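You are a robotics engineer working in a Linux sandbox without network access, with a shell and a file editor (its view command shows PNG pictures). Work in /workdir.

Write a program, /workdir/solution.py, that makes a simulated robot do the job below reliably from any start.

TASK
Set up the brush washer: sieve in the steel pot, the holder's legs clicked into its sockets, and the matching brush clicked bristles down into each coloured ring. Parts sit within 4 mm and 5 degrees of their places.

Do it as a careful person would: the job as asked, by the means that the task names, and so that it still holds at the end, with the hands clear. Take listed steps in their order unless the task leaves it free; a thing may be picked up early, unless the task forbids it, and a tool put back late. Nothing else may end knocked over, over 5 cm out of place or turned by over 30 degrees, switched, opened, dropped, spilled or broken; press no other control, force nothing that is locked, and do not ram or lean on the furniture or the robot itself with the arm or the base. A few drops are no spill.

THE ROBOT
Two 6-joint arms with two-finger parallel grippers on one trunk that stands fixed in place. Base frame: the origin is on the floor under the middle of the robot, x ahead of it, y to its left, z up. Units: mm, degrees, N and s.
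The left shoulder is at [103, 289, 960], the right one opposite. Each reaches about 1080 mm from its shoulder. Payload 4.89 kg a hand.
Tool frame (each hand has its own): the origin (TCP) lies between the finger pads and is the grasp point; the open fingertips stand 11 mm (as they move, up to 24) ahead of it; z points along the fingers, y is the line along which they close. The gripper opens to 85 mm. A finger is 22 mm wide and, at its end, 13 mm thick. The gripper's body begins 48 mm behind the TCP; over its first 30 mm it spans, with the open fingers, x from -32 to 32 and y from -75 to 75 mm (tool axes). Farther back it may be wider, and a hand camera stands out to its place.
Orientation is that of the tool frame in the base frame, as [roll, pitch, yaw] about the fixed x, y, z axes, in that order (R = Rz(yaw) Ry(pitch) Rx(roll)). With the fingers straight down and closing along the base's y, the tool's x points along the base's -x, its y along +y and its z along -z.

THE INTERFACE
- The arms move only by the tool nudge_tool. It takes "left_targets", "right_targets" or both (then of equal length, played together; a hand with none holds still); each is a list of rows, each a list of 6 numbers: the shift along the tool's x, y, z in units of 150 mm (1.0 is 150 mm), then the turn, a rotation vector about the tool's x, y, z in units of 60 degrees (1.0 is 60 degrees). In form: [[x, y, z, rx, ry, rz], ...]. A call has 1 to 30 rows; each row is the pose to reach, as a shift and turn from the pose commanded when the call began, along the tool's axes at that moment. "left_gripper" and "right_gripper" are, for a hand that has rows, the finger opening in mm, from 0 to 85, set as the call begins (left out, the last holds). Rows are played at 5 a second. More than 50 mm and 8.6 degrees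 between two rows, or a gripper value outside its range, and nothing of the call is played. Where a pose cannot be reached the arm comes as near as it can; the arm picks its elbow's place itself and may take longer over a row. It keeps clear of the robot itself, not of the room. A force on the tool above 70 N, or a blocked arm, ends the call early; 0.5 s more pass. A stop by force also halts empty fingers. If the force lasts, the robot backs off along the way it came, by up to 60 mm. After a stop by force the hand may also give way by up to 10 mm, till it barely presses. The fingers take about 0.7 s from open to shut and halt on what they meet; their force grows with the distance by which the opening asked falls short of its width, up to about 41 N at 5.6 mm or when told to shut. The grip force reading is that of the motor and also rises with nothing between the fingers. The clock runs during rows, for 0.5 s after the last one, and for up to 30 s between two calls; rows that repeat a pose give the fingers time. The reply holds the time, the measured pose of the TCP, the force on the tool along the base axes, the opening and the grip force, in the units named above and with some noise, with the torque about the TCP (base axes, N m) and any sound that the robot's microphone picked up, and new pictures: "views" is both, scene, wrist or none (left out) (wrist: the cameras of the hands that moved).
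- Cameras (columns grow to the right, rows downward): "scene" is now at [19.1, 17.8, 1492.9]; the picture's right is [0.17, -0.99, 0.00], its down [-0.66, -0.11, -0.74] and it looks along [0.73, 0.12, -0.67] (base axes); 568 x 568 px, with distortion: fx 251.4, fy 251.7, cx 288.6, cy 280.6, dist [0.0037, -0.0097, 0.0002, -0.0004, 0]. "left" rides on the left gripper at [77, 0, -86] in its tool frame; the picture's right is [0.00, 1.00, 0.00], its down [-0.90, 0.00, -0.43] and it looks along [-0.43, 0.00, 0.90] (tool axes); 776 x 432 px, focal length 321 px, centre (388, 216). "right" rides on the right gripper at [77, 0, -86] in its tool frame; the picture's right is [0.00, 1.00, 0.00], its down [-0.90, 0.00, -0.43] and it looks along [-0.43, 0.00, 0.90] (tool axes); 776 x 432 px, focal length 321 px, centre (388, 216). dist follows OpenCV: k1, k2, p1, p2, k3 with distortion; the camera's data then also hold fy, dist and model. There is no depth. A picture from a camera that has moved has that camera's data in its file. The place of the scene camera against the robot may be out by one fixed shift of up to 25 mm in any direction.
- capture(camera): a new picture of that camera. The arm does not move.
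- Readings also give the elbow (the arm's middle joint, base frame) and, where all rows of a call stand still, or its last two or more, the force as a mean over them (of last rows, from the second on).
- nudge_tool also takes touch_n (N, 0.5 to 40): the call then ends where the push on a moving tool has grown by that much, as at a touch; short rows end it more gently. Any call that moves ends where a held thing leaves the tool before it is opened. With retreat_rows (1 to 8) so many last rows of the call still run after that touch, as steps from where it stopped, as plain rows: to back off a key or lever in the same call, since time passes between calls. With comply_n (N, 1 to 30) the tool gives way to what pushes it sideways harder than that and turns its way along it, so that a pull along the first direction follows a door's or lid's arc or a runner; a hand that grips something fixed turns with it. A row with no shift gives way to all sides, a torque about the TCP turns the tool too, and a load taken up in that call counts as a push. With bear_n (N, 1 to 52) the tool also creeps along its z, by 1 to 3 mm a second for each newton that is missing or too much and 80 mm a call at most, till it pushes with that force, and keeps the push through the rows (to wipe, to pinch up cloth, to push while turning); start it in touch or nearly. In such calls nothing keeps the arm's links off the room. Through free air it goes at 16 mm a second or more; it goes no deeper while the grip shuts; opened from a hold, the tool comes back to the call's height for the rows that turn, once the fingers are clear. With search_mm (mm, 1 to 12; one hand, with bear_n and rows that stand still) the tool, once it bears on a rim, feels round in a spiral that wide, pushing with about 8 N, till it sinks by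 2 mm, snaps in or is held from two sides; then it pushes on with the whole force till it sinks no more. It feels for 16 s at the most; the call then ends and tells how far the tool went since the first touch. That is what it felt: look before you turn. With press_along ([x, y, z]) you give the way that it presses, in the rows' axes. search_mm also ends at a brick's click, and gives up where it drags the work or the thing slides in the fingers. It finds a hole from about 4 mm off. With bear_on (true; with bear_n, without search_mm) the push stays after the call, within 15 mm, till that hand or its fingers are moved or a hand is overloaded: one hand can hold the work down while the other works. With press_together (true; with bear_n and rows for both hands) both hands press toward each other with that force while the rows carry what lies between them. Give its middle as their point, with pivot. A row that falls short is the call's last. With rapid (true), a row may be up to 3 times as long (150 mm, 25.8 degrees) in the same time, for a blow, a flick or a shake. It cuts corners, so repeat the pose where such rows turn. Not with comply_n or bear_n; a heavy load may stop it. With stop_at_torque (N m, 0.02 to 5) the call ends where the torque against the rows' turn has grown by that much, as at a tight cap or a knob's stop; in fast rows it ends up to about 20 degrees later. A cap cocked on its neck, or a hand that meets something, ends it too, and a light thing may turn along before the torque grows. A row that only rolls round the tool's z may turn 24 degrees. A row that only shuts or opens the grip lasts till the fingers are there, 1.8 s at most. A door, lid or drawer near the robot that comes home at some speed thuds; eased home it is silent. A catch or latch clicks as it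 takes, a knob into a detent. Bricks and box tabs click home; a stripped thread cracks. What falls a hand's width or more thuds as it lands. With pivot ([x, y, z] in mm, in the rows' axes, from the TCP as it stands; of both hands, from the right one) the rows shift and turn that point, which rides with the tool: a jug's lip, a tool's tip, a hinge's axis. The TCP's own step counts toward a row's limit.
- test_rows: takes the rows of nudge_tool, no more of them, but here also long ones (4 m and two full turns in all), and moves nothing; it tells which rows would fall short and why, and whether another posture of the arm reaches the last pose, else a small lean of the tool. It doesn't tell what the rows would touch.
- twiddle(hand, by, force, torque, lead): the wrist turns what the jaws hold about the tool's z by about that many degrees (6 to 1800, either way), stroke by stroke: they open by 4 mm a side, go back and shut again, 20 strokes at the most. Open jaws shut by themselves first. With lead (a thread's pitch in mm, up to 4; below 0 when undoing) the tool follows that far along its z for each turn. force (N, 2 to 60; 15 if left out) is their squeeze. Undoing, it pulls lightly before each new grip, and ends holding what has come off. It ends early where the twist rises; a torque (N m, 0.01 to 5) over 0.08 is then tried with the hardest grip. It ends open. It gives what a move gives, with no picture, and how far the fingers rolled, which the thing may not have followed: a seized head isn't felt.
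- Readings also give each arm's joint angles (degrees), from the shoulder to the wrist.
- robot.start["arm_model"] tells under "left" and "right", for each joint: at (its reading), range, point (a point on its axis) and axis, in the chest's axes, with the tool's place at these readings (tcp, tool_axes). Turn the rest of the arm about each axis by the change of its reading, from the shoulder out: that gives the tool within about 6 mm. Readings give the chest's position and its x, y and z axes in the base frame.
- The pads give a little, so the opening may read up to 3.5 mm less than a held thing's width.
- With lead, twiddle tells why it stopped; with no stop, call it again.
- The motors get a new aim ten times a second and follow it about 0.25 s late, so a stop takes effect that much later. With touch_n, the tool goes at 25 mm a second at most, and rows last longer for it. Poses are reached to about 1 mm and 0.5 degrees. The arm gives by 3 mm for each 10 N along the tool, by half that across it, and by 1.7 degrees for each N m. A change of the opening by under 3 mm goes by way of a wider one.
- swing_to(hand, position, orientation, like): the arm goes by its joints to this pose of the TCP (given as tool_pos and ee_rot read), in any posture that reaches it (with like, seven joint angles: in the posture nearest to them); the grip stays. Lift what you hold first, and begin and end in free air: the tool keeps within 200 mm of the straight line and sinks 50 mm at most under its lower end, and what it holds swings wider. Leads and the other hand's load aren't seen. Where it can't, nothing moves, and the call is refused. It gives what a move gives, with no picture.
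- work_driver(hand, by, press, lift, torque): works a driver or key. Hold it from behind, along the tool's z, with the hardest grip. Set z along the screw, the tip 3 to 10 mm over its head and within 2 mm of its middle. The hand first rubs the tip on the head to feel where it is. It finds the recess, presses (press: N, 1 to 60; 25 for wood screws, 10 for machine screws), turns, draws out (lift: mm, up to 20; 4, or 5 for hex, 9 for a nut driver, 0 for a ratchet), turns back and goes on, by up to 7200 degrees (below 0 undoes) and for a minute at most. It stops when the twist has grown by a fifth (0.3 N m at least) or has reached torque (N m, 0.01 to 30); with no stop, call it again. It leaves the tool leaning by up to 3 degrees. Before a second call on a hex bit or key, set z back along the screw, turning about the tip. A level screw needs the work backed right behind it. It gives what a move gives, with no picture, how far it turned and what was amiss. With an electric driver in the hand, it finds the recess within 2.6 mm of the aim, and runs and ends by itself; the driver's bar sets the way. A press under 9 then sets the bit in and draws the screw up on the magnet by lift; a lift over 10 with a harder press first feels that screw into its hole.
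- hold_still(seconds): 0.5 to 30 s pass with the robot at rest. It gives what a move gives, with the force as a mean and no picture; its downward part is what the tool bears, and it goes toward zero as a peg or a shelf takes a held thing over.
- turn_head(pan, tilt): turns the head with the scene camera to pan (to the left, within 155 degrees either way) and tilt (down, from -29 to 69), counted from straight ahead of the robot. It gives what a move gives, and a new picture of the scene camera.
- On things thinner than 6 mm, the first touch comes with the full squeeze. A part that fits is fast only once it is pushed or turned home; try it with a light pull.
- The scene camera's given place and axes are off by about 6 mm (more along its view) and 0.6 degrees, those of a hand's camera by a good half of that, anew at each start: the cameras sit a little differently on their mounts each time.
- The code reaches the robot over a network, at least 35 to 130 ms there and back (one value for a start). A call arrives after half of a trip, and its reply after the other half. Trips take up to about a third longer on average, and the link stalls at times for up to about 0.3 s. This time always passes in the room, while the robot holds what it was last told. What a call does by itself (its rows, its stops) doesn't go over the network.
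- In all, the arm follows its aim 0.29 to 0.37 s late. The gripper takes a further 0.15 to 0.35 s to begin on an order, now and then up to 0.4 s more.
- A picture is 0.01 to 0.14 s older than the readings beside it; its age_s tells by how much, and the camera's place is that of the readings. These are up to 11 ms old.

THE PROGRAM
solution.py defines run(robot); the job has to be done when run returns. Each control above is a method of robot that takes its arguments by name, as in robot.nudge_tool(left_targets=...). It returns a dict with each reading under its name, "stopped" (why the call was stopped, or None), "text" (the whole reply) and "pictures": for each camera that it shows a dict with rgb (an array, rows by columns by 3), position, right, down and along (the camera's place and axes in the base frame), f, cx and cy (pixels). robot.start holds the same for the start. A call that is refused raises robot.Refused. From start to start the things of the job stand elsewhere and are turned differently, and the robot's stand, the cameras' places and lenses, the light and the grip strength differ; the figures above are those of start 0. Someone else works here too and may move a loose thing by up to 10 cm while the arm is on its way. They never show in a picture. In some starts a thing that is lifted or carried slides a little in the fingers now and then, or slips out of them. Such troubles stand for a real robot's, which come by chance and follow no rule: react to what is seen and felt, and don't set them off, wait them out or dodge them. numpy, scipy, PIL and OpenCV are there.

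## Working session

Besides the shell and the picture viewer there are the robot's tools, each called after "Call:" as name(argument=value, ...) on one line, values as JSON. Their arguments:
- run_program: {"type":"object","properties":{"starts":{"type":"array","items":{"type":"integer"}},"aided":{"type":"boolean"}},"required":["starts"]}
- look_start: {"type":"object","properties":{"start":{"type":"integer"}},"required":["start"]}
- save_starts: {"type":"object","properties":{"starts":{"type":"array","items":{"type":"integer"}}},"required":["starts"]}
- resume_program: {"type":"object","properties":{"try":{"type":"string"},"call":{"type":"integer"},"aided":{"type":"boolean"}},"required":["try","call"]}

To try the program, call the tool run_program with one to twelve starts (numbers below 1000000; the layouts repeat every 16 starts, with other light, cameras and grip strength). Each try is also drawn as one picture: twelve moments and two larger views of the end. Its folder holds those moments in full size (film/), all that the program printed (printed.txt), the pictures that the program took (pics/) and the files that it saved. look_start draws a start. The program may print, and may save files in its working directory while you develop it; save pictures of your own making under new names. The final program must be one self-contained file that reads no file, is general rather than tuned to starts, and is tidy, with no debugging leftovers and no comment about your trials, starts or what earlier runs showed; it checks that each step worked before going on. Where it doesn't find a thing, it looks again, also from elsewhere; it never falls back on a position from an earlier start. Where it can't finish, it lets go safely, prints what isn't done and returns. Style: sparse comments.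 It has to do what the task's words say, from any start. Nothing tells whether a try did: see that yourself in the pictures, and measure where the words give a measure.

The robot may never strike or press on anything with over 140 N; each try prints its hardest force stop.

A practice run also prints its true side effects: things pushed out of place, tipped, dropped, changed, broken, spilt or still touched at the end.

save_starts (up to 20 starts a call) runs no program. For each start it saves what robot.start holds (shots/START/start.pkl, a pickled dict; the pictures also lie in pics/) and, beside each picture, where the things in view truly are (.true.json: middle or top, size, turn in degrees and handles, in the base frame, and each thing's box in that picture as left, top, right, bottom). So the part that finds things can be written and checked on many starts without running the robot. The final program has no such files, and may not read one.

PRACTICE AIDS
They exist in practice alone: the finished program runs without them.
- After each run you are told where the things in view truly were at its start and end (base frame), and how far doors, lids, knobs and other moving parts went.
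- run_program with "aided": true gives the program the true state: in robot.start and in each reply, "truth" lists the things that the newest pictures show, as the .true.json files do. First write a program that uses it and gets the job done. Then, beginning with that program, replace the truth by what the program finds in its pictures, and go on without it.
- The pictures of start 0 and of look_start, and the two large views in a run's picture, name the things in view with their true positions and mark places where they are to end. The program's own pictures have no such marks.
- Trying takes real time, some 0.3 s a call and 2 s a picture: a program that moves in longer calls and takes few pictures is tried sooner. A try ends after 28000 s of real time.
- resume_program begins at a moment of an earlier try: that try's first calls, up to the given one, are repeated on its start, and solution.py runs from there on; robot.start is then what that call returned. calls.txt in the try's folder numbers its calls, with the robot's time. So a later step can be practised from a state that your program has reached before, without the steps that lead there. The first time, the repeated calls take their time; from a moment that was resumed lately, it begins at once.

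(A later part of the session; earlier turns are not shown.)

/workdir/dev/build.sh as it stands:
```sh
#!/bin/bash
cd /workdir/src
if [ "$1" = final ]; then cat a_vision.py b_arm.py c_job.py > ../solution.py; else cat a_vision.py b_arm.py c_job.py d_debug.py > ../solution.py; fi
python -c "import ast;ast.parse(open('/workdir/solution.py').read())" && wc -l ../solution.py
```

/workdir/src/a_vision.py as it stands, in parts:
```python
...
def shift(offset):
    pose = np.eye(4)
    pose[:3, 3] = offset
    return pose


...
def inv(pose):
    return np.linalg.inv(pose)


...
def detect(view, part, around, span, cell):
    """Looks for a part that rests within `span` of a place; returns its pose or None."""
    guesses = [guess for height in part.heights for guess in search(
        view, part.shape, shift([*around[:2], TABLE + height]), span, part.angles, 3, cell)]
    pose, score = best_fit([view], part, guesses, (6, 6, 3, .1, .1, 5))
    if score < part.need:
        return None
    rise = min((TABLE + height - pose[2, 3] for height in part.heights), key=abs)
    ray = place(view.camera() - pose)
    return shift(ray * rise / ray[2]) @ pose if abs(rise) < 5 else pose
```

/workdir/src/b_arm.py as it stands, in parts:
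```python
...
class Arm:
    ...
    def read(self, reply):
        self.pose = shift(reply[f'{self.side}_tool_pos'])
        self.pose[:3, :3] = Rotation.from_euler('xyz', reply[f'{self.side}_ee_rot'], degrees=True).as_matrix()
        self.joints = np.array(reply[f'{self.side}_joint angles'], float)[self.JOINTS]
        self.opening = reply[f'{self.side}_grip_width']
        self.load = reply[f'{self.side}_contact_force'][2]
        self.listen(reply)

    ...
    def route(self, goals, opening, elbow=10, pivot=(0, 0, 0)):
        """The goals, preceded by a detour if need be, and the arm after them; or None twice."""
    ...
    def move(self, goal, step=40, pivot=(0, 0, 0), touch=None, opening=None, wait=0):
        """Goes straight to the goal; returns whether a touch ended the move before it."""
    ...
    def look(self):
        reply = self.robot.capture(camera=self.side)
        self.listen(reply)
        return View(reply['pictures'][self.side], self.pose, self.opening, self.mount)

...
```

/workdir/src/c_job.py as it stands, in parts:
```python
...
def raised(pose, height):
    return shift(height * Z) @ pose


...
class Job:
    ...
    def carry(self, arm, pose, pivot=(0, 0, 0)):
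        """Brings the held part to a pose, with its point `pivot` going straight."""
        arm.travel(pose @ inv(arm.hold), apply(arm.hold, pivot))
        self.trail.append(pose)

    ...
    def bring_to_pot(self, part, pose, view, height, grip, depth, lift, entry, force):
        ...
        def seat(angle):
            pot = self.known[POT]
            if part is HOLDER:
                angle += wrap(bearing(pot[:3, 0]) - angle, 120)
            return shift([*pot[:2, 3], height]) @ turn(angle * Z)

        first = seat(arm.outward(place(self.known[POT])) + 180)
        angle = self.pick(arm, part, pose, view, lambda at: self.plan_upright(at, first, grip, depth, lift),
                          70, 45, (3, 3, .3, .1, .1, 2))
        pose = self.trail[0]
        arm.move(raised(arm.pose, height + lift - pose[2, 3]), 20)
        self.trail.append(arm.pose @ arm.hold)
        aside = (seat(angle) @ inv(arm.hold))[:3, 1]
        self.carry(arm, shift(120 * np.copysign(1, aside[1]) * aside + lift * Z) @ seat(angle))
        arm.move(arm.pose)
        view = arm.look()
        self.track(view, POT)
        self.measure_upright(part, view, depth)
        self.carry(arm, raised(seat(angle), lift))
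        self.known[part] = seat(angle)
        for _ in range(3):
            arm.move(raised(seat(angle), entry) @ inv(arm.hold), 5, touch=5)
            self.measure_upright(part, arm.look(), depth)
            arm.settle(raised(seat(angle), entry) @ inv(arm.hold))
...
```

Call:
run_program(starts=[21,22,23,24,25,26,27,28,29,30,31,32])

```text
start 21: the program ran to its end; ended at 428 s after 257 calls; force stops 0; side effects: none; picture: runs/007_start21/film.png
truly, at the start (base frame, mm): steel pot middle [754.0, 105.0, 840.0], turned -180.0 degrees; round sieve middle [765.0, 255.0, 845.0], turned -16.0 degrees; brush holder middle [818.0, 426.0, 844.0], turned 132.0 degrees; red bristle brush middle [836.0, -117.0, 818.0], turned -170.0 degrees; yellow bristle brush middle [895.0, -106.0, 818.0], turned -170.0 degrees; green bristle brush middle [777.0, -127.0, 818.0], turned -170.0 degrees
truly, at the end (base frame, mm): steel pot middle [754.0, 104.0, 840.0], turned -180.0 degrees; round sieve middle [754.0, 111.0, 849.0], turned -27.0 degrees; brush holder middle [745.0, 115.0, 900.0], turned 70.0 degrees; red bristle brush middle [749.0, 138.0, 946.0], turned 30.0 degrees; yellow bristle brush middle [733.0, 94.0, 946.0], turned 32.0 degrees; green bristle brush middle [779.0, 102.0, 946.0], turned 29.0 degrees; brush rest middle [833.0, -103.0, 809.0], turned -80.0 degrees
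truly, parts that move: orange clamp lever turns from 2 (shut) to 48 (open) degrees: 1.5 at the start, 1.5 to 1.5 on the way, 1.5 at the end
The brush washer is set up.
calls 258 cpu 114

start 22: the program ran to its end; ended at 364 s after 211 calls; force stops 0; side effects: none; picture: runs/007_start22/film.png
truly, at the start (base frame, mm): steel pot middle [886.0, 212.0, 840.0], turned -90.0 degrees; round sieve middle [847.0, 387.0, 845.0], turned -21.0 degrees; brush holder middle [830.0, 529.0, 844.0], turned -1.0 degrees; red bristle brush middle [853.0, -20.0, 818.0], turned 177.0 degrees; yellow bristle brush middle [913.0, -23.0, 818.0], turned 177.0 degrees; green bristle brush middle [794.0, -17.0, 818.0], turned 177.0 degrees
truly, at the end (base frame, mm): steel pot middle [886.0, 212.0, 840.0], turned -90.0 degrees; round sieve middle [879.0, 213.0, 849.0], turned -37.0 degrees; brush holder middle [839.0, 530.0, 844.0], turned -2.0 degrees; red bristle brush middle [853.0, -20.0, 818.0], turned 177.0 degrees; yellow bristle brush middle [913.0, -23.0, 818.0], turned 177.0 degrees; green bristle brush middle [794.0, -17.0, 818.0], turned 177.0 degrees
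truly, parts that move: orange clamp lever turns from 2 (shut) to 48 (open) degrees: 1.5 at the start, 1.5 to 1.5 on the way, 1.5 at the end
Trouble: the left hand has no way to where it must go
Trouble: the left hand has no way to where it must go
Trouble: the left hand has no way to where it must go
Trouble: the left hand has no way to where it must go
Trouble: the left hand has no way to where it must go
Trouble: the left hand has no way to where it must go
Trouble: the left hand has no way to where it must go
Not done: the holder is not clicked in; the yellow brush is not clicked into its ring; the green brush is not clicked into its ring; the red brush is not clicked into its ring
calls 212 cpu 79

start 23: the program ran to its end; ended at 336 s after 202 calls; force stops 0; side effects: none; picture: runs/007_start23/film.png
truly, at the start (base frame, mm): steel pot middle [836.0, 176.0, 840.0], turned -105.0 degrees; round sieve middle [830.0, 399.0, 845.0], turned -56.0 degrees; brush holder middle [842.0, 540.0, 844.0], turned 92.0 degrees; red bristle brush middle [857.0, -60.0, 818.0], turned -164.0 degrees; yellow bristle brush middle [915.0, -44.0, 818.0], turned -164.0 degrees; green bristle brush middle [799.0, -76.0, 818.0], turned -164.0 degrees; brush rest middle [853.0, -47.0, 809.0], turned -74.0 degrees
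truly, at the end (base frame, mm): steel pot middle [836.0, 176.0, 840.0], turned -105.0 degrees; round sieve middle [829.0, 178.0, 849.0], turned -72.0 degrees; brush holder middle [841.0, 570.0, 844.0], turned 98.0 degrees; red bristle brush middle [857.0, -60.0, 818.0], turned -164.0 degrees; yellow bristle brush middle [915.0, -44.0, 818.0], turned -164.0 degrees; green bristle brush middle [799.0, -76.0, 818.0], turned -164.0 degrees
truly, parts that move: orange clamp lever turns from 2 (shut) to 48 (open) degrees: 1.5 at the start, 1.5 to 1.5 on the way, 1.5 at the end
Trouble: the left hand has no way to where it must go
Trouble: the left hand has no way to where it must go
Trouble: the part slipped out of the fingers
Trouble: the left hand has no way to where it must go
Trouble: the left hand has no way to where it must go
Trouble: the left hand has no way to where it must go
Trouble: the left hand has no way to where it must go
Not done: the holder is not clicked in; the yellow brush is not clicked into its ring; the green brush is not clicked into its ring; the red brush is not clicked into its ring
calls 203 cpu 91

start 24: the program ran to its end; ended at 357 s after 201 calls; force stops 0; side effects: none; picture: runs/007_start24/film.png
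truly, at the start (base frame, mm): steel pot middle [844.0, 123.0, 840.0], turned -83.0 degrees; round sieve middle [900.0, 281.0, 845.0], turned -4.0 degrees; brush holder middle [850.0, 474.0, 844.0], turned -119.0 degrees; red bristle brush middle [846.0, -118.0, 818.0], turned -176.0 degrees; yellow bristle brush middle [905.0, -113.0, 818.0], turned -176.0 degrees; green bristle brush middle [786.0, -122.0, 818.0], turned -176.0 degrees; brush rest middle [844.0, -104.0, 809.0], turned -86.0 degrees
truly, at the end (base frame, mm): steel pot middle [844.0, 123.0, 840.0], turned -83.0 degrees; round sieve middle [837.0, 122.0, 849.0], turned -16.0 degrees; brush holder middle [852.0, 471.0, 844.0], turned -121.0 degrees; red bristle brush middle [846.0, -118.0, 818.0], turned -176.0 degrees; yellow bristle brush middle [905.0, -113.0, 818.0], turned -176.0 degrees; green bristle brush middle [786.0, -122.0, 818.0], turned -176.0 degrees; brush rest middle [844.0, -104.0, 809.0], turned -86.0 degrees
truly, parts that move: orange clamp lever turns from 2 (shut) to 48 (open) degrees: 1.5 at the start, 1.5 to 1.5 on the way, 1.5 at the end
Trouble: the left hand has no way to where it must go
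Trouble: the left hand has no way to where it must go
Trouble: the left hand has no way to where it must go
Trouble: the left hand has no way to where it must go
Trouble: the left hand has no way to where it must go
Trouble: the left hand has no way to where it must go
Trouble: the part slipped out of the fingers
Not done: the holder is not clicked in; the yellow brush is not clicked into its ring; the green brush is not clicked into its ring; the red brush is not clicked into its ring
calls 202 cpu 81

start 25: the program ran to its end; ended at 441 s after 269 calls; force stops 0; side effects: none; picture: runs/007_start25/film.png
truly, at the start (base frame, mm): steel pot middle [811.0, 224.0, 840.0], turned 53.0 degrees; round sieve middle [821.0, 404.0, 845.0], turned 24.0 degrees; brush holder middle [819.0, 561.0, 844.0], turned -39.0 degrees; red bristle brush middle [797.0, -20.0, 818.0], turned 172.0 degrees; yellow bristle brush middle [856.0, -28.0, 818.0], turned 172.0 degrees; green bristle brush middle [737.0, -11.0, 818.0], turned 172.0 degrees
truly, at the end (base frame, mm): steel pot middle [812.0, 224.0, 840.0], turned 52.0 degrees; round sieve middle [817.0, 219.0, 849.0], turned 10.0 degrees; brush holder middle [826.0, 223.0, 900.0], turned -68.0 degrees; red bristle brush middle [839.0, 203.0, 946.0], turned 34.0 degrees; yellow bristle brush middle [821.0, 246.0, 946.0], turned 36.0 degrees; green bristle brush middle [792.0, 209.0, 946.0], turned 31.0 degrees
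truly, parts that move: orange clamp lever turns from 2 (shut) to 48 (open) degrees: 1.5 at the start, 1.5 to 1.5 on the way, 1.5 at the end
Trouble: the views of the holder disagree
The brush washer is set up.
calls 270 cpu 131

start 26: the program ran to its end; ended at 190 s after 116 calls; force stops 0; side effects: none; picture: runs/007_start26/film.png
truly, at the start (base frame, mm): steel pot middle [816.0, 209.0, 840.0], turned 113.0 degrees; round sieve middle [800.0, 390.0, 845.0], turned 2.0 degrees; brush holder middle [825.0, 596.0, 844.0], turned -28.0 degrees; red bristle brush middle [857.0, -47.0, 818.0], turned 144.0 degrees; yellow bristle brush middle [906.0, -82.0, 818.0], turned 144.0 degrees; green bristle brush middle [809.0, -12.0, 818.0], turned 144.0 degrees
truly, at the end (base frame, mm): steel pot middle [816.0, 209.0, 840.0], turned 113.0 degrees; round sieve middle [800.0, 390.0, 845.0], turned 2.0 degrees; brush holder middle [825.0, 596.0, 844.0], turned -28.0 degrees; red bristle brush middle [857.0, -47.0, 818.0], turned 144.0 degrees; yellow bristle brush middle [906.0, -82.0, 818.0], turned 144.0 degrees; green bristle brush middle [809.0, -12.0, 818.0], turned 144.0 degrees
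Trouble: the views of the holder disagree
Trouble: the views of the holder disagree
Trouble: the views of the holder disagree
Trouble: the views of the holder disagree
Trouble: the views of the holder disagree
Trouble: the views of the holder disagree
Trouble: the views of the holder disagree
Not done: the sieve is not in the pot; the holder is not clicked in; the yellow brush is not clicked into its ring; the green brush is not clicked into its ring; the red brush is not clicked into its ring
calls 117 cpu 75

start 27: the program ran to its end; ended at 418 s after 245 calls; force stops 0; side effects: none; picture: runs/007_start27/film.png
truly, at the start (base frame, mm): steel pot middle [793.0, 120.0, 840.0], turned -146.0 degrees; round sieve middle [855.0, 328.0, 845.0], turned 101.0 degrees; brush holder middle [799.0, 486.0, 844.0], turned 2.0 degrees; red bristle brush middle [809.0, -116.0, 818.0], turned -157.0 degrees; yellow bristle brush middle [864.0, -93.0, 818.0], turned -157.0 degrees; green bristle brush middle [754.0, -140.0, 818.0], turned -157.0 degrees; brush rest middle [803.0, -104.0, 809.0], turned -67.0 degrees
truly, at the end (base frame, mm): steel pot middle [793.0, 120.0, 840.0], turned -147.0 degrees; round sieve middle [790.0, 127.0, 849.0], turned 85.0 degrees; brush holder middle [794.0, 134.0, 900.0], turned -27.0 degrees; red bristle brush middle [816.0, 128.0, 946.0], turned 27.0 degrees; yellow bristle brush middle [775.0, 149.0, 946.0], turned 21.0 degrees; green bristle brush middle [777.0, 102.0, 946.0], turned 25.0 degrees; brush rest middle [803.0, -104.0, 809.0], turned -67.0 degrees
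truly, parts that move: orange clamp lever turns from 2 (shut) to 48 (open) degrees: 1.5 at the start, 1.5 to 1.5 on the way, 1.5 at the end
The brush washer is set up.
calls 246 cpu 108

start 28: the program ran to its end; ended at 184 s after 116 calls; force stops 0; side effects: none; picture: runs/007_start28/film.png
truly, at the start (base frame, mm): steel pot middle [694.0, 163.0, 840.0], turned 88.0 degrees; round sieve middle [785.0, 306.0, 845.0], turned -38.0 degrees; brush holder middle [717.0, 476.0, 844.0], turned 43.0 degrees; red bristle brush middle [755.0, -84.0, 818.0], turned -153.0 degrees; yellow bristle brush middle [808.0, -57.0, 818.0], turned -153.0 degrees; green bristle brush middle [701.0, -110.0, 818.0], turned -153.0 degrees; gesso tub lid middle [980.0, 420.0, 884.0], turned 0.0 degrees; paint brush middle [925.0, 230.0, 808.0], turned 92.0 degrees; brush rest middle [748.0, -72.0, 809.0], turned -63.0 degrees
truly, at the end (base frame, mm): steel pot middle [694.0, 163.0, 840.0], turned 88.0 degrees; round sieve middle [785.0, 306.0, 845.0], turned -38.0 degrees; brush holder middle [717.0, 476.0, 844.0], turned 43.0 degrees; red bristle brush middle [755.0, -84.0, 818.0], turned -153.0 degrees; yellow bristle brush middle [808.0, -57.0, 818.0], turned -153.0 degrees; green bristle brush middle [701.0, -110.0, 818.0], turned -153.0 degrees; brush rest middle [748.0, -72.0, 809.0], turned -63.0 degrees
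Trouble: the views of the holder disagree
Trouble: the views of the holder disagree
Trouble: the views of the holder disagree
Trouble: the views of the holder disagree
Trouble: the views of the holder disagree
Trouble: the views of the holder disagree
Trouble: the views of the holder disagree
Not done: the sieve is not in the pot; the holder is not clicked in; the yellow brush is not clicked into its ring; the green brush is not clicked into its ring; the red brush is not clicked into its ring
calls 117 cpu 74

start 29: the program ran to its end; ended at 454 s after 261 calls; force stops 0; side effects: none; picture: runs/007_start29/film.png
truly, at the start (base frame, mm): steel pot middle [771.0, 160.0, 840.0], turned 2.0 degrees; round sieve middle [743.0, 328.0, 845.0], turned -77.0 degrees; brush holder middle [757.0, 535.0, 844.0], turned 5.0 degrees; red bristle brush middle [745.0, -33.0, 818.0], turned 178.0 degrees; yellow bristle brush middle [805.0, -34.0, 818.0], turned 178.0 degrees; green bristle brush middle [685.0, -31.0, 818.0], turned 178.0 degrees; brush rest middle [745.0, -19.0, 809.0], turned -91.0 degrees
truly, at the end (base frame, mm): steel pot middle [771.0, 160.0, 840.0], turned 2.0 degrees; round sieve middle [771.0, 153.0, 849.0], turned -90.0 degrees; brush holder middle [771.0, 162.0, 900.0], turned 2.0 degrees; red bristle brush middle [794.0, 167.0, 946.0], turned 33.0 degrees; yellow bristle brush middle [747.0, 165.0, 946.0], turned 32.0 degrees; green bristle brush middle [772.0, 126.0, 946.0], turned 31.0 degrees
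truly, parts that move: orange clamp lever turns from 2 (shut) to 48 (open) degrees: 1.5 at the start, 1.5 to 1.5 on the way, 1.5 at the end
Trouble: the holder has moved
The brush washer is set up.
calls 262 cpu 128

start 30: the program ran to its end; ended at 194 s after 116 calls; force stops 0; side effects: none; picture: runs/007_start30/film.png
truly, at the start (base frame, mm): steel pot middle [724.0, 191.0, 840.0], turned 174.0 degrees; round sieve middle [784.0, 364.0, 845.0], turned -1.0 degrees; brush holder middle [780.0, 530.0, 844.0], turned -155.0 degrees; red bristle brush middle [724.0, -38.0, 818.0], turned -173.0 degrees; yellow bristle brush middle [784.0, -30.0, 818.0], turned -173.0 degrees; green bristle brush middle [665.0, -46.0, 818.0], turned -173.0 degrees; brush rest middle [722.0, -25.0, 809.0], turned -83.0 degrees
truly, at the end (base frame, mm): steel pot middle [724.0, 191.0, 840.0], turned 174.0 degrees; round sieve middle [784.0, 364.0, 845.0], turned -1.0 degrees; brush holder middle [780.0, 530.0, 844.0], turned -155.0 degrees; red bristle brush middle [724.0, -38.0, 818.0], turned -173.0 degrees; yellow bristle brush middle [784.0, -30.0, 818.0], turned -173.0 degrees; green bristle brush middle [665.0, -46.0, 818.0], turned -173.0 degrees; brush rest middle [722.0, -25.0, 809.0], turned -83.0 degrees
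Trouble: the views of the holder disagree
Trouble: the views of the holder disagree
Trouble: the views of the holder disagree
Trouble: the views of the holder disagree
Trouble: the views of the holder disagree
Trouble: the views of the holder disagree
Trouble: the views of the holder disagree
Not done: the sieve is not in the pot; the holder is not clicked in; the yellow brush is not clicked into its ring; the green brush is not clicked into its ring; the red brush is not clicked into its ring
calls 117 cpu 74

start 31: the program ran to its end; ended at 429 s after 255 calls; force stops 0; side effects: none; picture: runs/007_start31/film.png
truly, at the start (base frame, mm): steel pot middle [753.0, 187.0, 840.0], turned 14.0 degrees; round sieve middle [806.0, 326.0, 845.0], turned 92.0 degrees; brush holder middle [769.0, 489.0, 844.0], turned 167.0 degrees; red bristle brush middle [740.0, -83.0, 818.0], turned -167.0 degrees; yellow bristle brush middle [798.0, -70.0, 818.0], turned -167.0 degrees; green bristle brush middle [681.0, -97.0, 818.0], turned -167.0 degrees; brush rest middle [736.0, -70.0, 809.0], turned -77.0 degrees
truly, at the end (base frame, mm): steel pot middle [753.0, 187.0, 840.0], turned 14.0 degrees; round sieve middle [755.0, 179.0, 849.0], turned 80.0 degrees; brush holder middle [748.0, 173.0, 900.0], turned 134.0 degrees; red bristle brush middle [729.0, 187.0, 946.0], turned 32.0 degrees; yellow bristle brush middle [761.0, 153.0, 946.0], turned 29.0 degrees; green bristle brush middle [774.0, 198.0, 946.0], turned 30.0 degrees; brush rest middle [738.0, -70.0, 809.0], turned -76.0 degrees
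truly, parts that move: orange clamp lever turns from 2 (shut) to 48 (open) degrees: 1.5 at the start, 1.5 to 1.5 on the way, 1.5 at the end
The brush washer is set up.
calls 256 cpu 128

start 32: the program ran to its end; ended at 418 s after 254 calls; force stops 0; side effects: none; picture: runs/007_start32/film.png
truly, at the start (base frame, mm): steel pot middle [903.0, 192.0, 840.0], turned 0.0 degrees; round sieve middle [900.0, 369.0, 845.0], turned 80.0 degrees; brush holder middle [805.0, 571.0, 844.0], turned 164.0 degrees; red bristle brush middle [838.0, -41.0, 818.0], turned 176.0 degrees; yellow bristle brush middle [897.0, -45.0, 818.0], turned 176.0 degrees; green bristle brush middle [778.0, -37.0, 818.0], turned 176.0 degrees
truly, at the end (base frame, mm): steel pot middle [903.0, 192.0, 840.0], turned -1.0 degrees; round sieve middle [904.0, 185.0, 849.0], turned 68.0 degrees; brush holder middle [911.0, 180.0, 900.0], turned -121.0 degrees; red bristle brush middle [903.0, 158.0, 946.0], turned 27.0 degrees; yellow bristle brush middle [927.0, 198.0, 946.0], turned 30.0 degrees; green bristle brush middle [880.0, 199.0, 946.0], turned 29.0 degrees
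truly, parts that move: orange clamp lever turns from 2 (shut) to 48 (open) degrees: 1.5 at the start, 1.5 to 1.5 on the way, 1.5 at the end
The brush washer is set up.
calls 255 cpu 110
```

```bash
cd /workdir && for s in 26 28 30 25; do echo == $s; grep -E "fit|CAL|PRINT" runs/007_start$s/dbg.txt | head -16 | cut -c1-200; done; grep CAL runs/007_start{21,22,23,24,25,27,29,31,32}/dbg.txt | cut -c1-200
```

```text
== 26
   fit detect<locate<prepare holder n9 score 0.89 [818.1 584.4 869.7] yaw 61.7 xz 0.0 moved [-1.4 -1.1  1.7] 1.7
   fit detect<locate<prepare holder n9 score 0.83 [818.8 583.4 873.7] yaw 61.8 xz -0.0 moved [-2.9 -0.1  5.7] 1.8
   fit calibrate<prepare holder n1 score 0.82 [818.5 583.2 874.4] yaw 61.7 xz -0.1 moved [-0.3 -0.2  0.7] 0.1
   fit calibrate<prepare holder n1 score 0.83 [814.  587.4 872.7] yaw 61.7 xz -0.0 moved [ 0.9 -0.2 -0.9] 0.1
   fit calibrate<prepare holder n1 score 0.84 [816.1 582.5 872.3] yaw 61.8 xz -0.1 moved [ 1.4  0.3 -1.4] 0.1
   fit calibrate<prepare holder n1 score 0.86 [821.9 581.5 872.7] yaw 61.7 xz -0.1 moved [ 0.   0.8 -1. ] 0.1
   CAL [3.85, 2.77, 3.62, -0.4, 0.15, -0.03] [0.33, 0.82, 0.85, 0.86] [821.  588.2 873.6] yaw 61.8 xz 0.0
PRINT Trouble: the views of the holder disagree
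   fit detect<locate<prepare holder n9 score 0.84 [818.8 583.5 873.8] yaw 61.8 xz -0.0 moved [-3.3 -1.   5.8] 1.8
   fit calibrate<prepare holder n1 score 0.83 [818.5 583.3 873.9] yaw 61.8 xz -0.1 moved [-0.2 -0.3  0.1] 0.1
   fit calibrate<prepare holder n1 score 0.81 [813.9 587.5 872.7] yaw 61.8 xz -0.0 moved [ 0.9 -0.3 -1.1] 0.1
   fit calibrate<prepare holder n1 score 0.86 [815.9 582.7 872.1] yaw 61.9 xz -0.1 moved [ 2.  -0.1 -1.7] 0.2
   fit calibrate<prepare holder n1 score 0.86 [821.9 581.4 872.4] yaw 61.7 xz -0.0 moved [ 0.6  1.5 -1.4] 0.1
   CAL [4.33, 2.87, 3.42, -0.43, 0.02, 0.05] [0.35, 0.8, 0.86, 0.84] [821.  588.2 873.7] yaw 61.7 xz 0.0
PRINT Trouble: the views of the holder disagree
   fit detect<locate<prepare holder n9 score 0.84 [818.6 583.3 873.7] yaw 61.8 xz -0.0 moved [-3.5 -0.3  5.7] 1.8
== 28
   fit detect<locate<prepare holder n9 score 0.82 [724.3 465.7 865.2] yaw 133.0 xz 0.0 moved [ 2.3  1.7 -2.8] 2.0
   fit detect<locate<prepare holder n9 score 0.79 [724.1 467.7 862.8] yaw 132.9 xz 0.0 moved [ 3.5 -0.2 -5.2] 2.1
   fit calibrate<prepare holder n1 score 0.80 [724.4 467.8 862.3] yaw 132.9 xz 0.0 moved [ 0.3  0.1 -0.5] 0.0
   fit calibrate<prepare holder n1 score 0.81 [724.  466.6 862.8] yaw 132.6 xz -0.0 moved [ 0.7 -0.4 -0.1] 0.4
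   fit calibrate<prepare holder n1 score 0.86 [726.8 467.6 863.2] yaw 132.8 xz -0.0 moved [-0.1 -0.   0.3] 0.1
   fit calibrate<prepare holder n1 score 0.73 [727.5 471.  862.4] yaw 133.1 xz -0.2 moved [-0.3 -0.1 -0.5] 0.3
   CAL [1.47, -0.68, -2.77, 0.26, 0.26, 0.07] [0.32, 0.78, 0.84, 0.72] [723.6 470.3 862.9] yaw 132.9 xz -0.0
PRINT Trouble: the views of the holder disagree
   fit detect<locate<prepare holder n9 score 0.80 [724.3 467.7 862.6] yaw 132.9 xz 0.0 moved [ 3.5 -0.1 -5.4] 2.1
   fit calibrate<prepare holder n1 score 0.80 [724.3 467.8 862.4] yaw 132.9 xz 0.0 moved [-0.   0.2 -0.2] 0.1
   fit calibrate<prepare holder n1 score 0.80 [724.1 466.6 862.8] yaw 132.6 xz 0.0 moved [-0.2  0.3  0.2] 0.3
   fit calibrate<prepare holder n1 score 0.85 [726.9 467.7 862.9] yaw 132.8 xz 0.0 moved [-0.2  0.2  0.3] 0.1
   fit calibrate<prepare holder n1 score 0.74 [727.3 471.1 862.2] yaw 133.0 xz -0.2 moved [-0.6  0.1 -0.4] 0.3
   CAL [1.3, -1.29, -2.67, 0.17, 0.25, 0.08] [0.28, 0.81, 0.85, 0.72] [723.5 470.1 862.7] yaw 132.9 xz -0.0
PRINT Trouble: the views of the holder disagree
   fit detect<locate<prepare holder n9 score 0.80 [724.1 467.7 862.8] yaw 132.9 xz 0.0 moved [ 3.1  0.  -5.2] 2.1
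== 30
   fit detect<locate<prepare holder n9 score 0.89 [771.2 539.7 870.6] yaw -65.0 xz -0.0 moved [-1.8 -0.8  2.6] 0.0
   fit detect<locate<prepare holder n9 score 0.79 [773.4 537.7 874.7] yaw -65.0 xz 0.0 moved [-3.9 -0.2  6.7] 0.0
   fit calibrate<prepare holder n1 score 0.82 [773.4 537.7 875.3] yaw -65.0 xz 0.1 moved [ 0.  -0.   0.6] 0.1
   fit calibrate<prepare holder n1 score 0.81 [771.7 541.7 874.1] yaw -64.8 xz -0.1 moved [ 0.4 -0.5 -0.6] 0.3
   fit calibrate<prepare holder n1 score 0.79 [770.3 537.5 873.1] yaw -65.1 xz 0.1 moved [ 1.4 -0.3 -1.6] 0.2
   fit calibrate<prepare holder n1 score 0.86 [772.9 533.5 873.8] yaw -65.1 xz 0.1 moved [ 0.5  0.7 -0.8] 0.2
   CAL [0.33, 3.24, 3.89, -0.35, -0.18, 0.12] [0.22, 0.82, 0.78, 0.84] [776.4 537.9 874.6] yaw -65.1 xz 0.0
PRINT Trouble: the views of the holder disagree
   fit detect<locate<prepare holder n9 score 0.82 [773.4 537.8 874.6] yaw -65.0 xz -0.0 moved [-3.3 -0.9  6.6] 0.0
   fit calibrate<prepare holder n1 score 0.84 [773.  537.8 875.4] yaw -65.0 xz 0.0 moved [-0.4 -0.1  0.8] 0.1
   fit calibrate<prepare holder n1 score 0.82 [771.7 541.6 873.9] yaw -64.9 xz -0.1 moved [ 0.   0.1 -0.7] 0.1
   fit calibrate<prepare holder n1 score 0.78 [770.5 537.3 873.1] yaw -65.1 xz 0.1 moved [ 1.1  0.3 -1.5] 0.2
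   fit calibrate<prepare holder n1 score 0.85 [773.1 533.6 873.9] yaw -65.0 xz 0.2 moved [ 0.7  0.7 -0.7] 0.2
   CAL [0.01, 3.19, 3.77, -0.33, -0.03, 0.12] [0.29, 0.81, 0.78, 0.83] [776.4 538.2 874.6] yaw -65.0 xz 0.0
PRINT Trouble: the views of the holder disagree
   fit detect<locate<prepare holder n9 score 0.82 [773.4 537.8 874.5] yaw -65.0 xz 0.0 moved [-3.3 -0.1  6.5] 0.0
== 25
   fit detect<locate<prepare holder n9 score 0.84 [811.4 554.4 869.5] yaw 51.0 xz 0.0 moved [-2.1 -1.1  1.5] 1.0
   fit detect<locate<prepare holder n9 score 0.86 [810.8 552.2 872.9] yaw 51.1 xz 0.0 moved [-2.9  0.1  4.9] 1.1
   fit calibrate<prepare holder n1 score 0.84 [810.8 552.3 873. ] yaw 51.1 xz -0.0 moved [-2.4 -0.3  5. ] 0.0
   fit calibrate<prepare holder n1 score 0.79 [809.2 555.7 871.6] yaw 51.1 xz -0.0 moved [-3.2  2.5  3.6] 0.0
   fit calibrate<prepare holder n1 score 0.81 [810.3 552.2 870.8] yaw 51.0 xz 0.0 moved [-4.3 -0.5  2.8] 0.2
   fit calibrate<prepare holder n1 score 0.81 [812.2 550.  871.4] yaw 51.0 xz -0.0 moved [-2.4 -2.7  3.4] 0.1
   CAL [1.05, 1.37, 5.57, 0.22, 0.07, 0.03] [0.83, 0.76, 0.81, 0.8] [813.5 554.1 868. ] yaw 51.0 xz -0.0
   fit detect<locate<sieve pot n3 score 0.70 [816.8 220.7 880.7] yaw 23.1 xz -0.0 moved [ 0.3 -0.3  0.7] 0.9
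   fit detect<locate<sieve pot n3 score 0.73 [817.5 220.6 879.5] yaw 23.0 xz -0.0 moved [ 0.2  0.1 -0.5] 1.0
   fit detect<locate<sieve sieve n6 score 0.72 [819.3 405.3 813.4] yaw 0.0 xz -0.0 moved [-0.2 -0.2 -0.6] 0.0
   fit detect<locate<sieve sieve n6 score 0.58 [820.9 404.9 813.8] yaw 0.0 xz -0.0 moved [-0.2 -0.3 -0.2] 0.0
   fit pick<bring_to_pot<sieve sieve n1 score 0.54 [820.9 404.6 813.9] yaw 178.9 xz 0.0 moved [ 0.1 -0.3 -0.1] 0.0
   fit pick<bring_to_pot<sieve sieve n1 score 0.46 [821.2 404.2 813.6] yaw 178.9 xz -0.0 moved [ 0.3 -0.5 -0.3] 0.1
   fit track<bring_to_pot<sieve pot n1 score 0.70 [817.9 220.1 880. ] yaw 23.0 xz -0.0 moved [ 0.6 -0.5 -0. ] 0.0
   fit measure_upright<bring_to_pot<sieve sieve n1 score 0.46 [847.6 336.8 916.4] yaw 165.1 xz 0.7 moved [-0.1  0.6  0.4] 0.9
   fit measure_upright<bring_to_pot<sieve sieve n1 score 0.43 [818.5 220.8 905.3] yaw 165.2 xz 0.6 moved [ 0.5 -0.   0.1] 0.8
runs/007_start21/dbg.txt:   CAL [-0.47, 3.29, -0.08, -0.25, 0.17, -0.03] [0.75, 0.78, 0.81, 0.8] [824.6 431.7 868. ] yaw -138.4 xz 0.0
runs/007_start21/dbg.txt:   CAL [-0.23, -2.24, 2.24, -0.77, -0.37, -0.14] [0.81, 0.79, 0.64, 0.59, 0.55] [753.6 111.3 923. ] yaw 160.6 xz -0.0
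runs/007_start22/dbg.txt:   CAL [1.49, -2.29, 0.09, -0.12, 0.27, -0.01] [0.84, 0.87, 0.81, 0.73] [830.1 518.9 868. ] yaw 88.9 xz -0.0
runs/007_start23/dbg.txt:   CAL [0.09, 3.72, 2.04, 0.06, 0.25, -0.19] [0.8, 0.8, 0.71, 0.85] [832.8 607.3 868. ] yaw -178.3 xz 0.0
runs/007_start24/dbg.txt:   CAL [-0.53, -1.18, -2.67, -0.05, -0.2, -0.01] [0.78, 0.84, 0.8, 0.75] [842.6 477.8 868. ] yaw -29.6 xz 0.0
runs/007_start25/dbg.txt:   CAL [1.05, 1.37, 5.57, 0.22, 0.07, 0.03] [0.83, 0.76, 0.81, 0.8] [813.5 554.1 868. ] yaw 51.0 xz -0.0
runs/007_start25/dbg.txt:   CAL [-0.67, -0.48, 1.16, -0.14, -0.26, -0.04] [0.83, 0.58, 0.66, 0.53, 0.47] [817.6 220.  923. ] yaw 22.9 xz -0.0
runs/007_start25/dbg.txt:   CAL [-2.0, -0.84, 0.69, -0.22, -0.0, 0.01] [0.8, 0.64, 0.69, 0.58, 0.52] [817.7 219.8 923. ] yaw 22.8 xz -0.0
runs/007_start27/dbg.txt:   CAL [-2.39, 1.97, 4.23, -0.37, -0.21, 0.02] [0.81, 0.81, 0.81, 0.78] [798.9 476.8 868. ] yaw 92.5 xz -0.0
runs/007_start27/dbg.txt:   CAL [2.46, -0.35, 2.55, -0.46, 0.07, -0.33] [0.79, 0.75, 0.61, 0.68, 0.72] [789.4 125.9 923. ] yaw 63.7 xz 0.0
runs/007_start29/dbg.txt:   CAL [0.69, 0.32, 3.91, -0.03, -0.09, 0.07] [0.82, 0.83, 0.79, 0.75] [758.2 526.  868. ] yaw 94.7 xz -0.0
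runs/007_start29/dbg.txt:   CAL [2.43, 3.48, 4.76, -0.46, -0.15, 0.29] [0.83, 0.72, 0.69, 0.65, 0.5] [771.5 152.7 922.9] yaw 92.3 xz -0.0
runs/007_start31/dbg.txt:   CAL [1.25, -1.37, 3.69, -0.0, -0.15, 0.02] [0.86, 0.78, 0.88, 0.79] [772.2 498.4 868. ] yaw -103.2 xz 0.0
runs/007_start31/dbg.txt:   CAL [3.5, -3.1, -2.21, 0.26, -0.04, 0.2] [0.87, 0.67, 0.77, 0.57, 0.66] [755.1 179.6 922.9] yaw -136.4 xz 0.0
runs/007_start32/dbg.txt:   CAL [2.54, 2.07, 2.85, -0.42, 0.38, -0.03] [0.86, 0.77, 0.87, 0.8] [807.9 580.3 868. ] yaw -105.8 xz 0.0
runs/007_start32/dbg.txt:   CAL [-2.99, -1.67, 0.36, 0.12, -0.06, -0.08] [0.88, 0.5, 0.72, 0.54, 0.7] [903.5 185.1 923. ] yaw -30.4 xz -0.0
```

```bash
cd /workdir && grep -n -m1 -B22 -A8 "PRINT" runs/007_start22/dbg.txt | cut -c1-190
```

```text
77-#61 t105 l look_at<look_closely<locate [867.2, 215.5, 979.7] [-180    0  165] F [0.3, 0.1, 0.3] w 45.2  
78-#62 pic left look<look_at<look_closely
79-   fit detect<locate<sieve pot n3 score 0.74 [879.4 211.8 879.7] yaw -0.5 xz -0.0 moved [ 0.5 -0.3 -0.3] 0.5
80-#63 t108 l travel<look_at<look_closely [847.8, 218.9, 964.6] [180   0 166] F [-0.1, -0.7, 0.5] w 45.2  
81-#64 t109 l look_at<look_closely<locate [846.3, 220.6, 964.9] [-180    0  166] F [-0.1, -0.7, -0.1] w 45.2  
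82-#65 pic left look<look_at<look_closely
83-   fit detect<locate<sieve sieve n6 score 0.40 [880.7 212.  816.1] yaw -0.0 xz 0.0 moved [-1.4 -0.2  2.1] 0.0
84-#66 t112 l travel<look_at<look_closely [818.2, 518.5, 968.8] [-180    0 -173] F [0.4, 0.8, -0.5] w 45.2  
85-#67 t114 l look_at<look_closely<locate [818.9, 517.8, 966.4] [ 180    0 -173] F [0.4, 0.3, -0.1] w 45.2  
86-#68 pic left look<look_at<look_closely
87-   fit detect<locate<holder holder n9 score 0.82 [829.9 518.9 868.3] yaw 88.9 xz 0.0 moved [-0.2 -0.   0.3] 1.1
88-#69 t122 l travel<pick<bring_to_pot [830.1, 518.0, 963.8] [-180    0 -151] F [0.0, -0.3, -0.9] w 45.2  
89-#70 t123 l pick<bring_to_pot<holder [829.6, 519.0, 966.0] [-180    0 -151] F [-0.5, 0.7, 0.0] w 45.2  
90-#71 pic left look<pick<bring_to_pot
91-   fit pick<bring_to_pot<holder holder n1 score 0.82 [830.1 518.9 868. ] yaw 88.9 xz 0.0 moved [ 0.1 -0.   0. ] 0.0
92-#72 t125 l travel<pick<bring_to_pot [830.9, 518.2, 945.2] [-180    0 -151] F [1.3, -0.2, -0.6] w 45.2  
93-#73 t128 l pick<bring_to_pot<holder [829.7, 520.5, 900.5] [-180    0 -151] F [-0.1, 0.6, 0.5] w 45.2  
94-#74 t129 l settle<pick<bring_to_pot [830.4, 518.9, 894.9] [-180    0 -151] F [-0.2, 0.8, 0.3] w 45.2  
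95-#75 pic left look<pick<bring_to_pot
96-   fit pick<bring_to_pot<holder holder n1 score 0.69 [830.2 518.8 867.6] yaw 89.0 xz 0.2 moved [ 0.1 -0.1 -0.4] 0.2
97-#76 t132 l fingers<pick<bring_to_pot [830.4, 518.9, 894.9] [-180    0 -151] F [-0.3, 0.7, 0.1] w 14.1  
98-#77 t134 l bring_to_pot<holder [830.6, 518.5, 1003.5] [-180    0 -151] F [-1.4, 0.4, -1.4] w 14.1  
99:PRINT Trouble: the left hand has no way to where it must go
100-#78 t135 l travel<put_back<recover [830.4, 518.4, 1004.3] [-180    0 -151] F [-0.1, -0.4, -1.1] w 14.1  
101-#79 t137 l travel<put_back<recover [829.7, 517.2, 918.9] [-180    0 -151] F [0.3, -0.4, -2.0] w 14.1  
102-#80 t139 l put_back<recover [830.8, 519.2, 894.9] [-180    0 -151] F [-0.6, -0.3, 0.9] w 14.1  stopped in row 6 (left hand): the force on the tool changed 
103-#81 t141 l fingers<recover [830.8, 519.2, 894.9] [-180    0 -151] F [-0.5, 0.3, -0.6] w 32.0  
104-#82 t143 l recover [830.8, 519.8, 954.3] [-180    0 -151] F [-0.2, -0.1, 0.1] w 32.0  
105-#83 t144 l recover [830.2, 519.4, 966.0] [-180    0 -151] F [-0.2, 0.1, 0.5] w 32.0  
106-#84 t146 l travel<look_at<look_closely [818.9, 518.4, 966.8] [-180    0 -172] F [1.0, -1.0, -0.2] w 32.0  
107-#85 t147 l look_at<look_closely<locate [819.3, 516.3, 966.9] [-180    0 -173] F [0.2, 0.5, 0.0] w 32.0  
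```

```bash
cd /workdir && python - <<'E'
import re
p='src/a_vision.py'; s=open(p).read()
s=s.replace("if abs(rise) < 5 else pose","if abs(rise) < 12 else pose")
open(p,'w').write(s)
p='src/c_job.py'; s=open(p).read()
old=s[s.index("        aside = (seat(angle) @ inv(arm.hold))[:3, 1]"):s.index("        arm.move(arm.pose)\n        view = arm.look()")]
new='''        over = raised(seat(angle), lift)
        aside = (over @ inv(arm.hold))[:3, 1]
        stations = [shift(side * np.sign(aside[1]) * aside) @ over for side in (120, -120)]
        self.carry(arm, next((station for station in stations
                              if arm.route([station @ inv(arm.hold)], 45, 20)[1]), stations[-1]))
'''
s=s.replace(old,new)
open(p,'w').write(s)
E
dev/build.sh; grep -n "PRINT" -B3 runs/007_start23/dbg.txt | sed -n 9,16p | cut -c1-200; grep -n "slipped" -B4 runs/007_start24/dbg.txt | cut -c1-200;  grep -n "PRINT" -B6 runs/007_start29/dbg.txt | cut -c1-200
```

```text
957 ../solution.py
123:PRINT Trouble: the left hand has no way to where it must go
--
144-   fit pick<bring_to_pot<holder holder n1 score 0.76 [831.7 607.2 867.6] yaw -175.3 xz -0.1 moved [ 0.2 -0.  -0.5] 0.1
145-#115 t192 l fingers<pick<bring_to_pot [832.4, 606.7, 895.6] [ 180    0 -175] F [0.2, -0.2, 0.0] w 13.9  
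146-#116 t194 l bring_to_pot<holder [830.9, 607.0, 1004.3] [ 180    0 -175] F [-0.3, 0.1, 0.0] w 0.0  stopped in row 6 (left hand): the held thing left the tool; 
147:PRINT Trouble: the part slipped out of the fingers
--
166-   fit pick<bring_to_pot<holder holder n1 score 0.75 [850.4 571.  867.9] yaw -172.2 xz -0.1 moved [ 0.1 -0.1 -0.2] 0.1
240-#196 pic left look<pick<bring_to_pot
241-   fit pick<bring_to_pot<holder holder n1 score 0.80 [846.8 475.3 867.7] yaw -29.2 xz -0.0 moved [ 0.1  0.  -0.4] 0.2
242-#197 t348 l fingers<pick<bring_to_pot [846.3, 475.2, 895.5] [ 180    0 -149] F [0.1, -0.1, -0.4] w 13.8  
243-#198 t351 l bring_to_pot<holder [846.0, 476.2, 1004.6] [ 180    0 -149] F [1.3, -0.3, -0.7] w 0.0  stopped in row 6 (left hand): the held thing left the tool; 
244:PRINT Trouble: the part slipped out of the fingers
92-#72 t121 l settle<pick<bring_to_pot [758.4, 526.8, 896.4] [-180    0 -145] F [0.0, -0.7, -0.2] w 45.4  
93-#73 t122 l settle<pick<bring_to_pot [758.6, 525.6, 894.9] [-180    0 -146] F [0.0, -0.1, 0.5] w 45.4  
94-#74 t123 l settle<pick<bring_to_pot [757.3, 526.2, 894.9] [ 180    0 -146] F [0.0, -0.4, 0.8] w 45.4  
95-#75 t124 l settle<pick<bring_to_pot [758.1, 526.5, 895.9] [-180    0 -145] F [-0.9, -0.9, 0.2] w 45.4  
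96-#76 pic left look<pick<bring_to_pot
97-   fit pick<bring_to_pot<holder holder n1 score 0.04 [757.6 525.7 867.8] yaw 94.9 xz -0.0 moved [-0.5 -0.4 -0.2] 0.2
98:PRINT Trouble: the holder has moved
--
338-#258 pic left look<watch<brush
339-   fit track<watch<brush holder n1 score 0.57 [771.6 152.5 922.9] yaw 92.1 xz -0.0 moved [ 0.  -0.1  0. ] 0.1
340-#259 pic right look<brush
341-   fit in_ring<brush green brush n1 score 0.50 [773.  125.8 923. ] yaw 108.5 xz -89.8 moved [0.4 0.3 0.1] 0.2
342-#260 t451 r travel<park [598.1, -299.6, 1132.6] [-180   15  180] F [0.7, 0.2, -0.6] w 31.7  
343-#261 t454 l travel<park [599.0, 519.3, 1129.7] [ 180   15 -180] F [-1.1, 0.7, -0.5] w 84.9  
344:PRINT The brush washer is set up.
```

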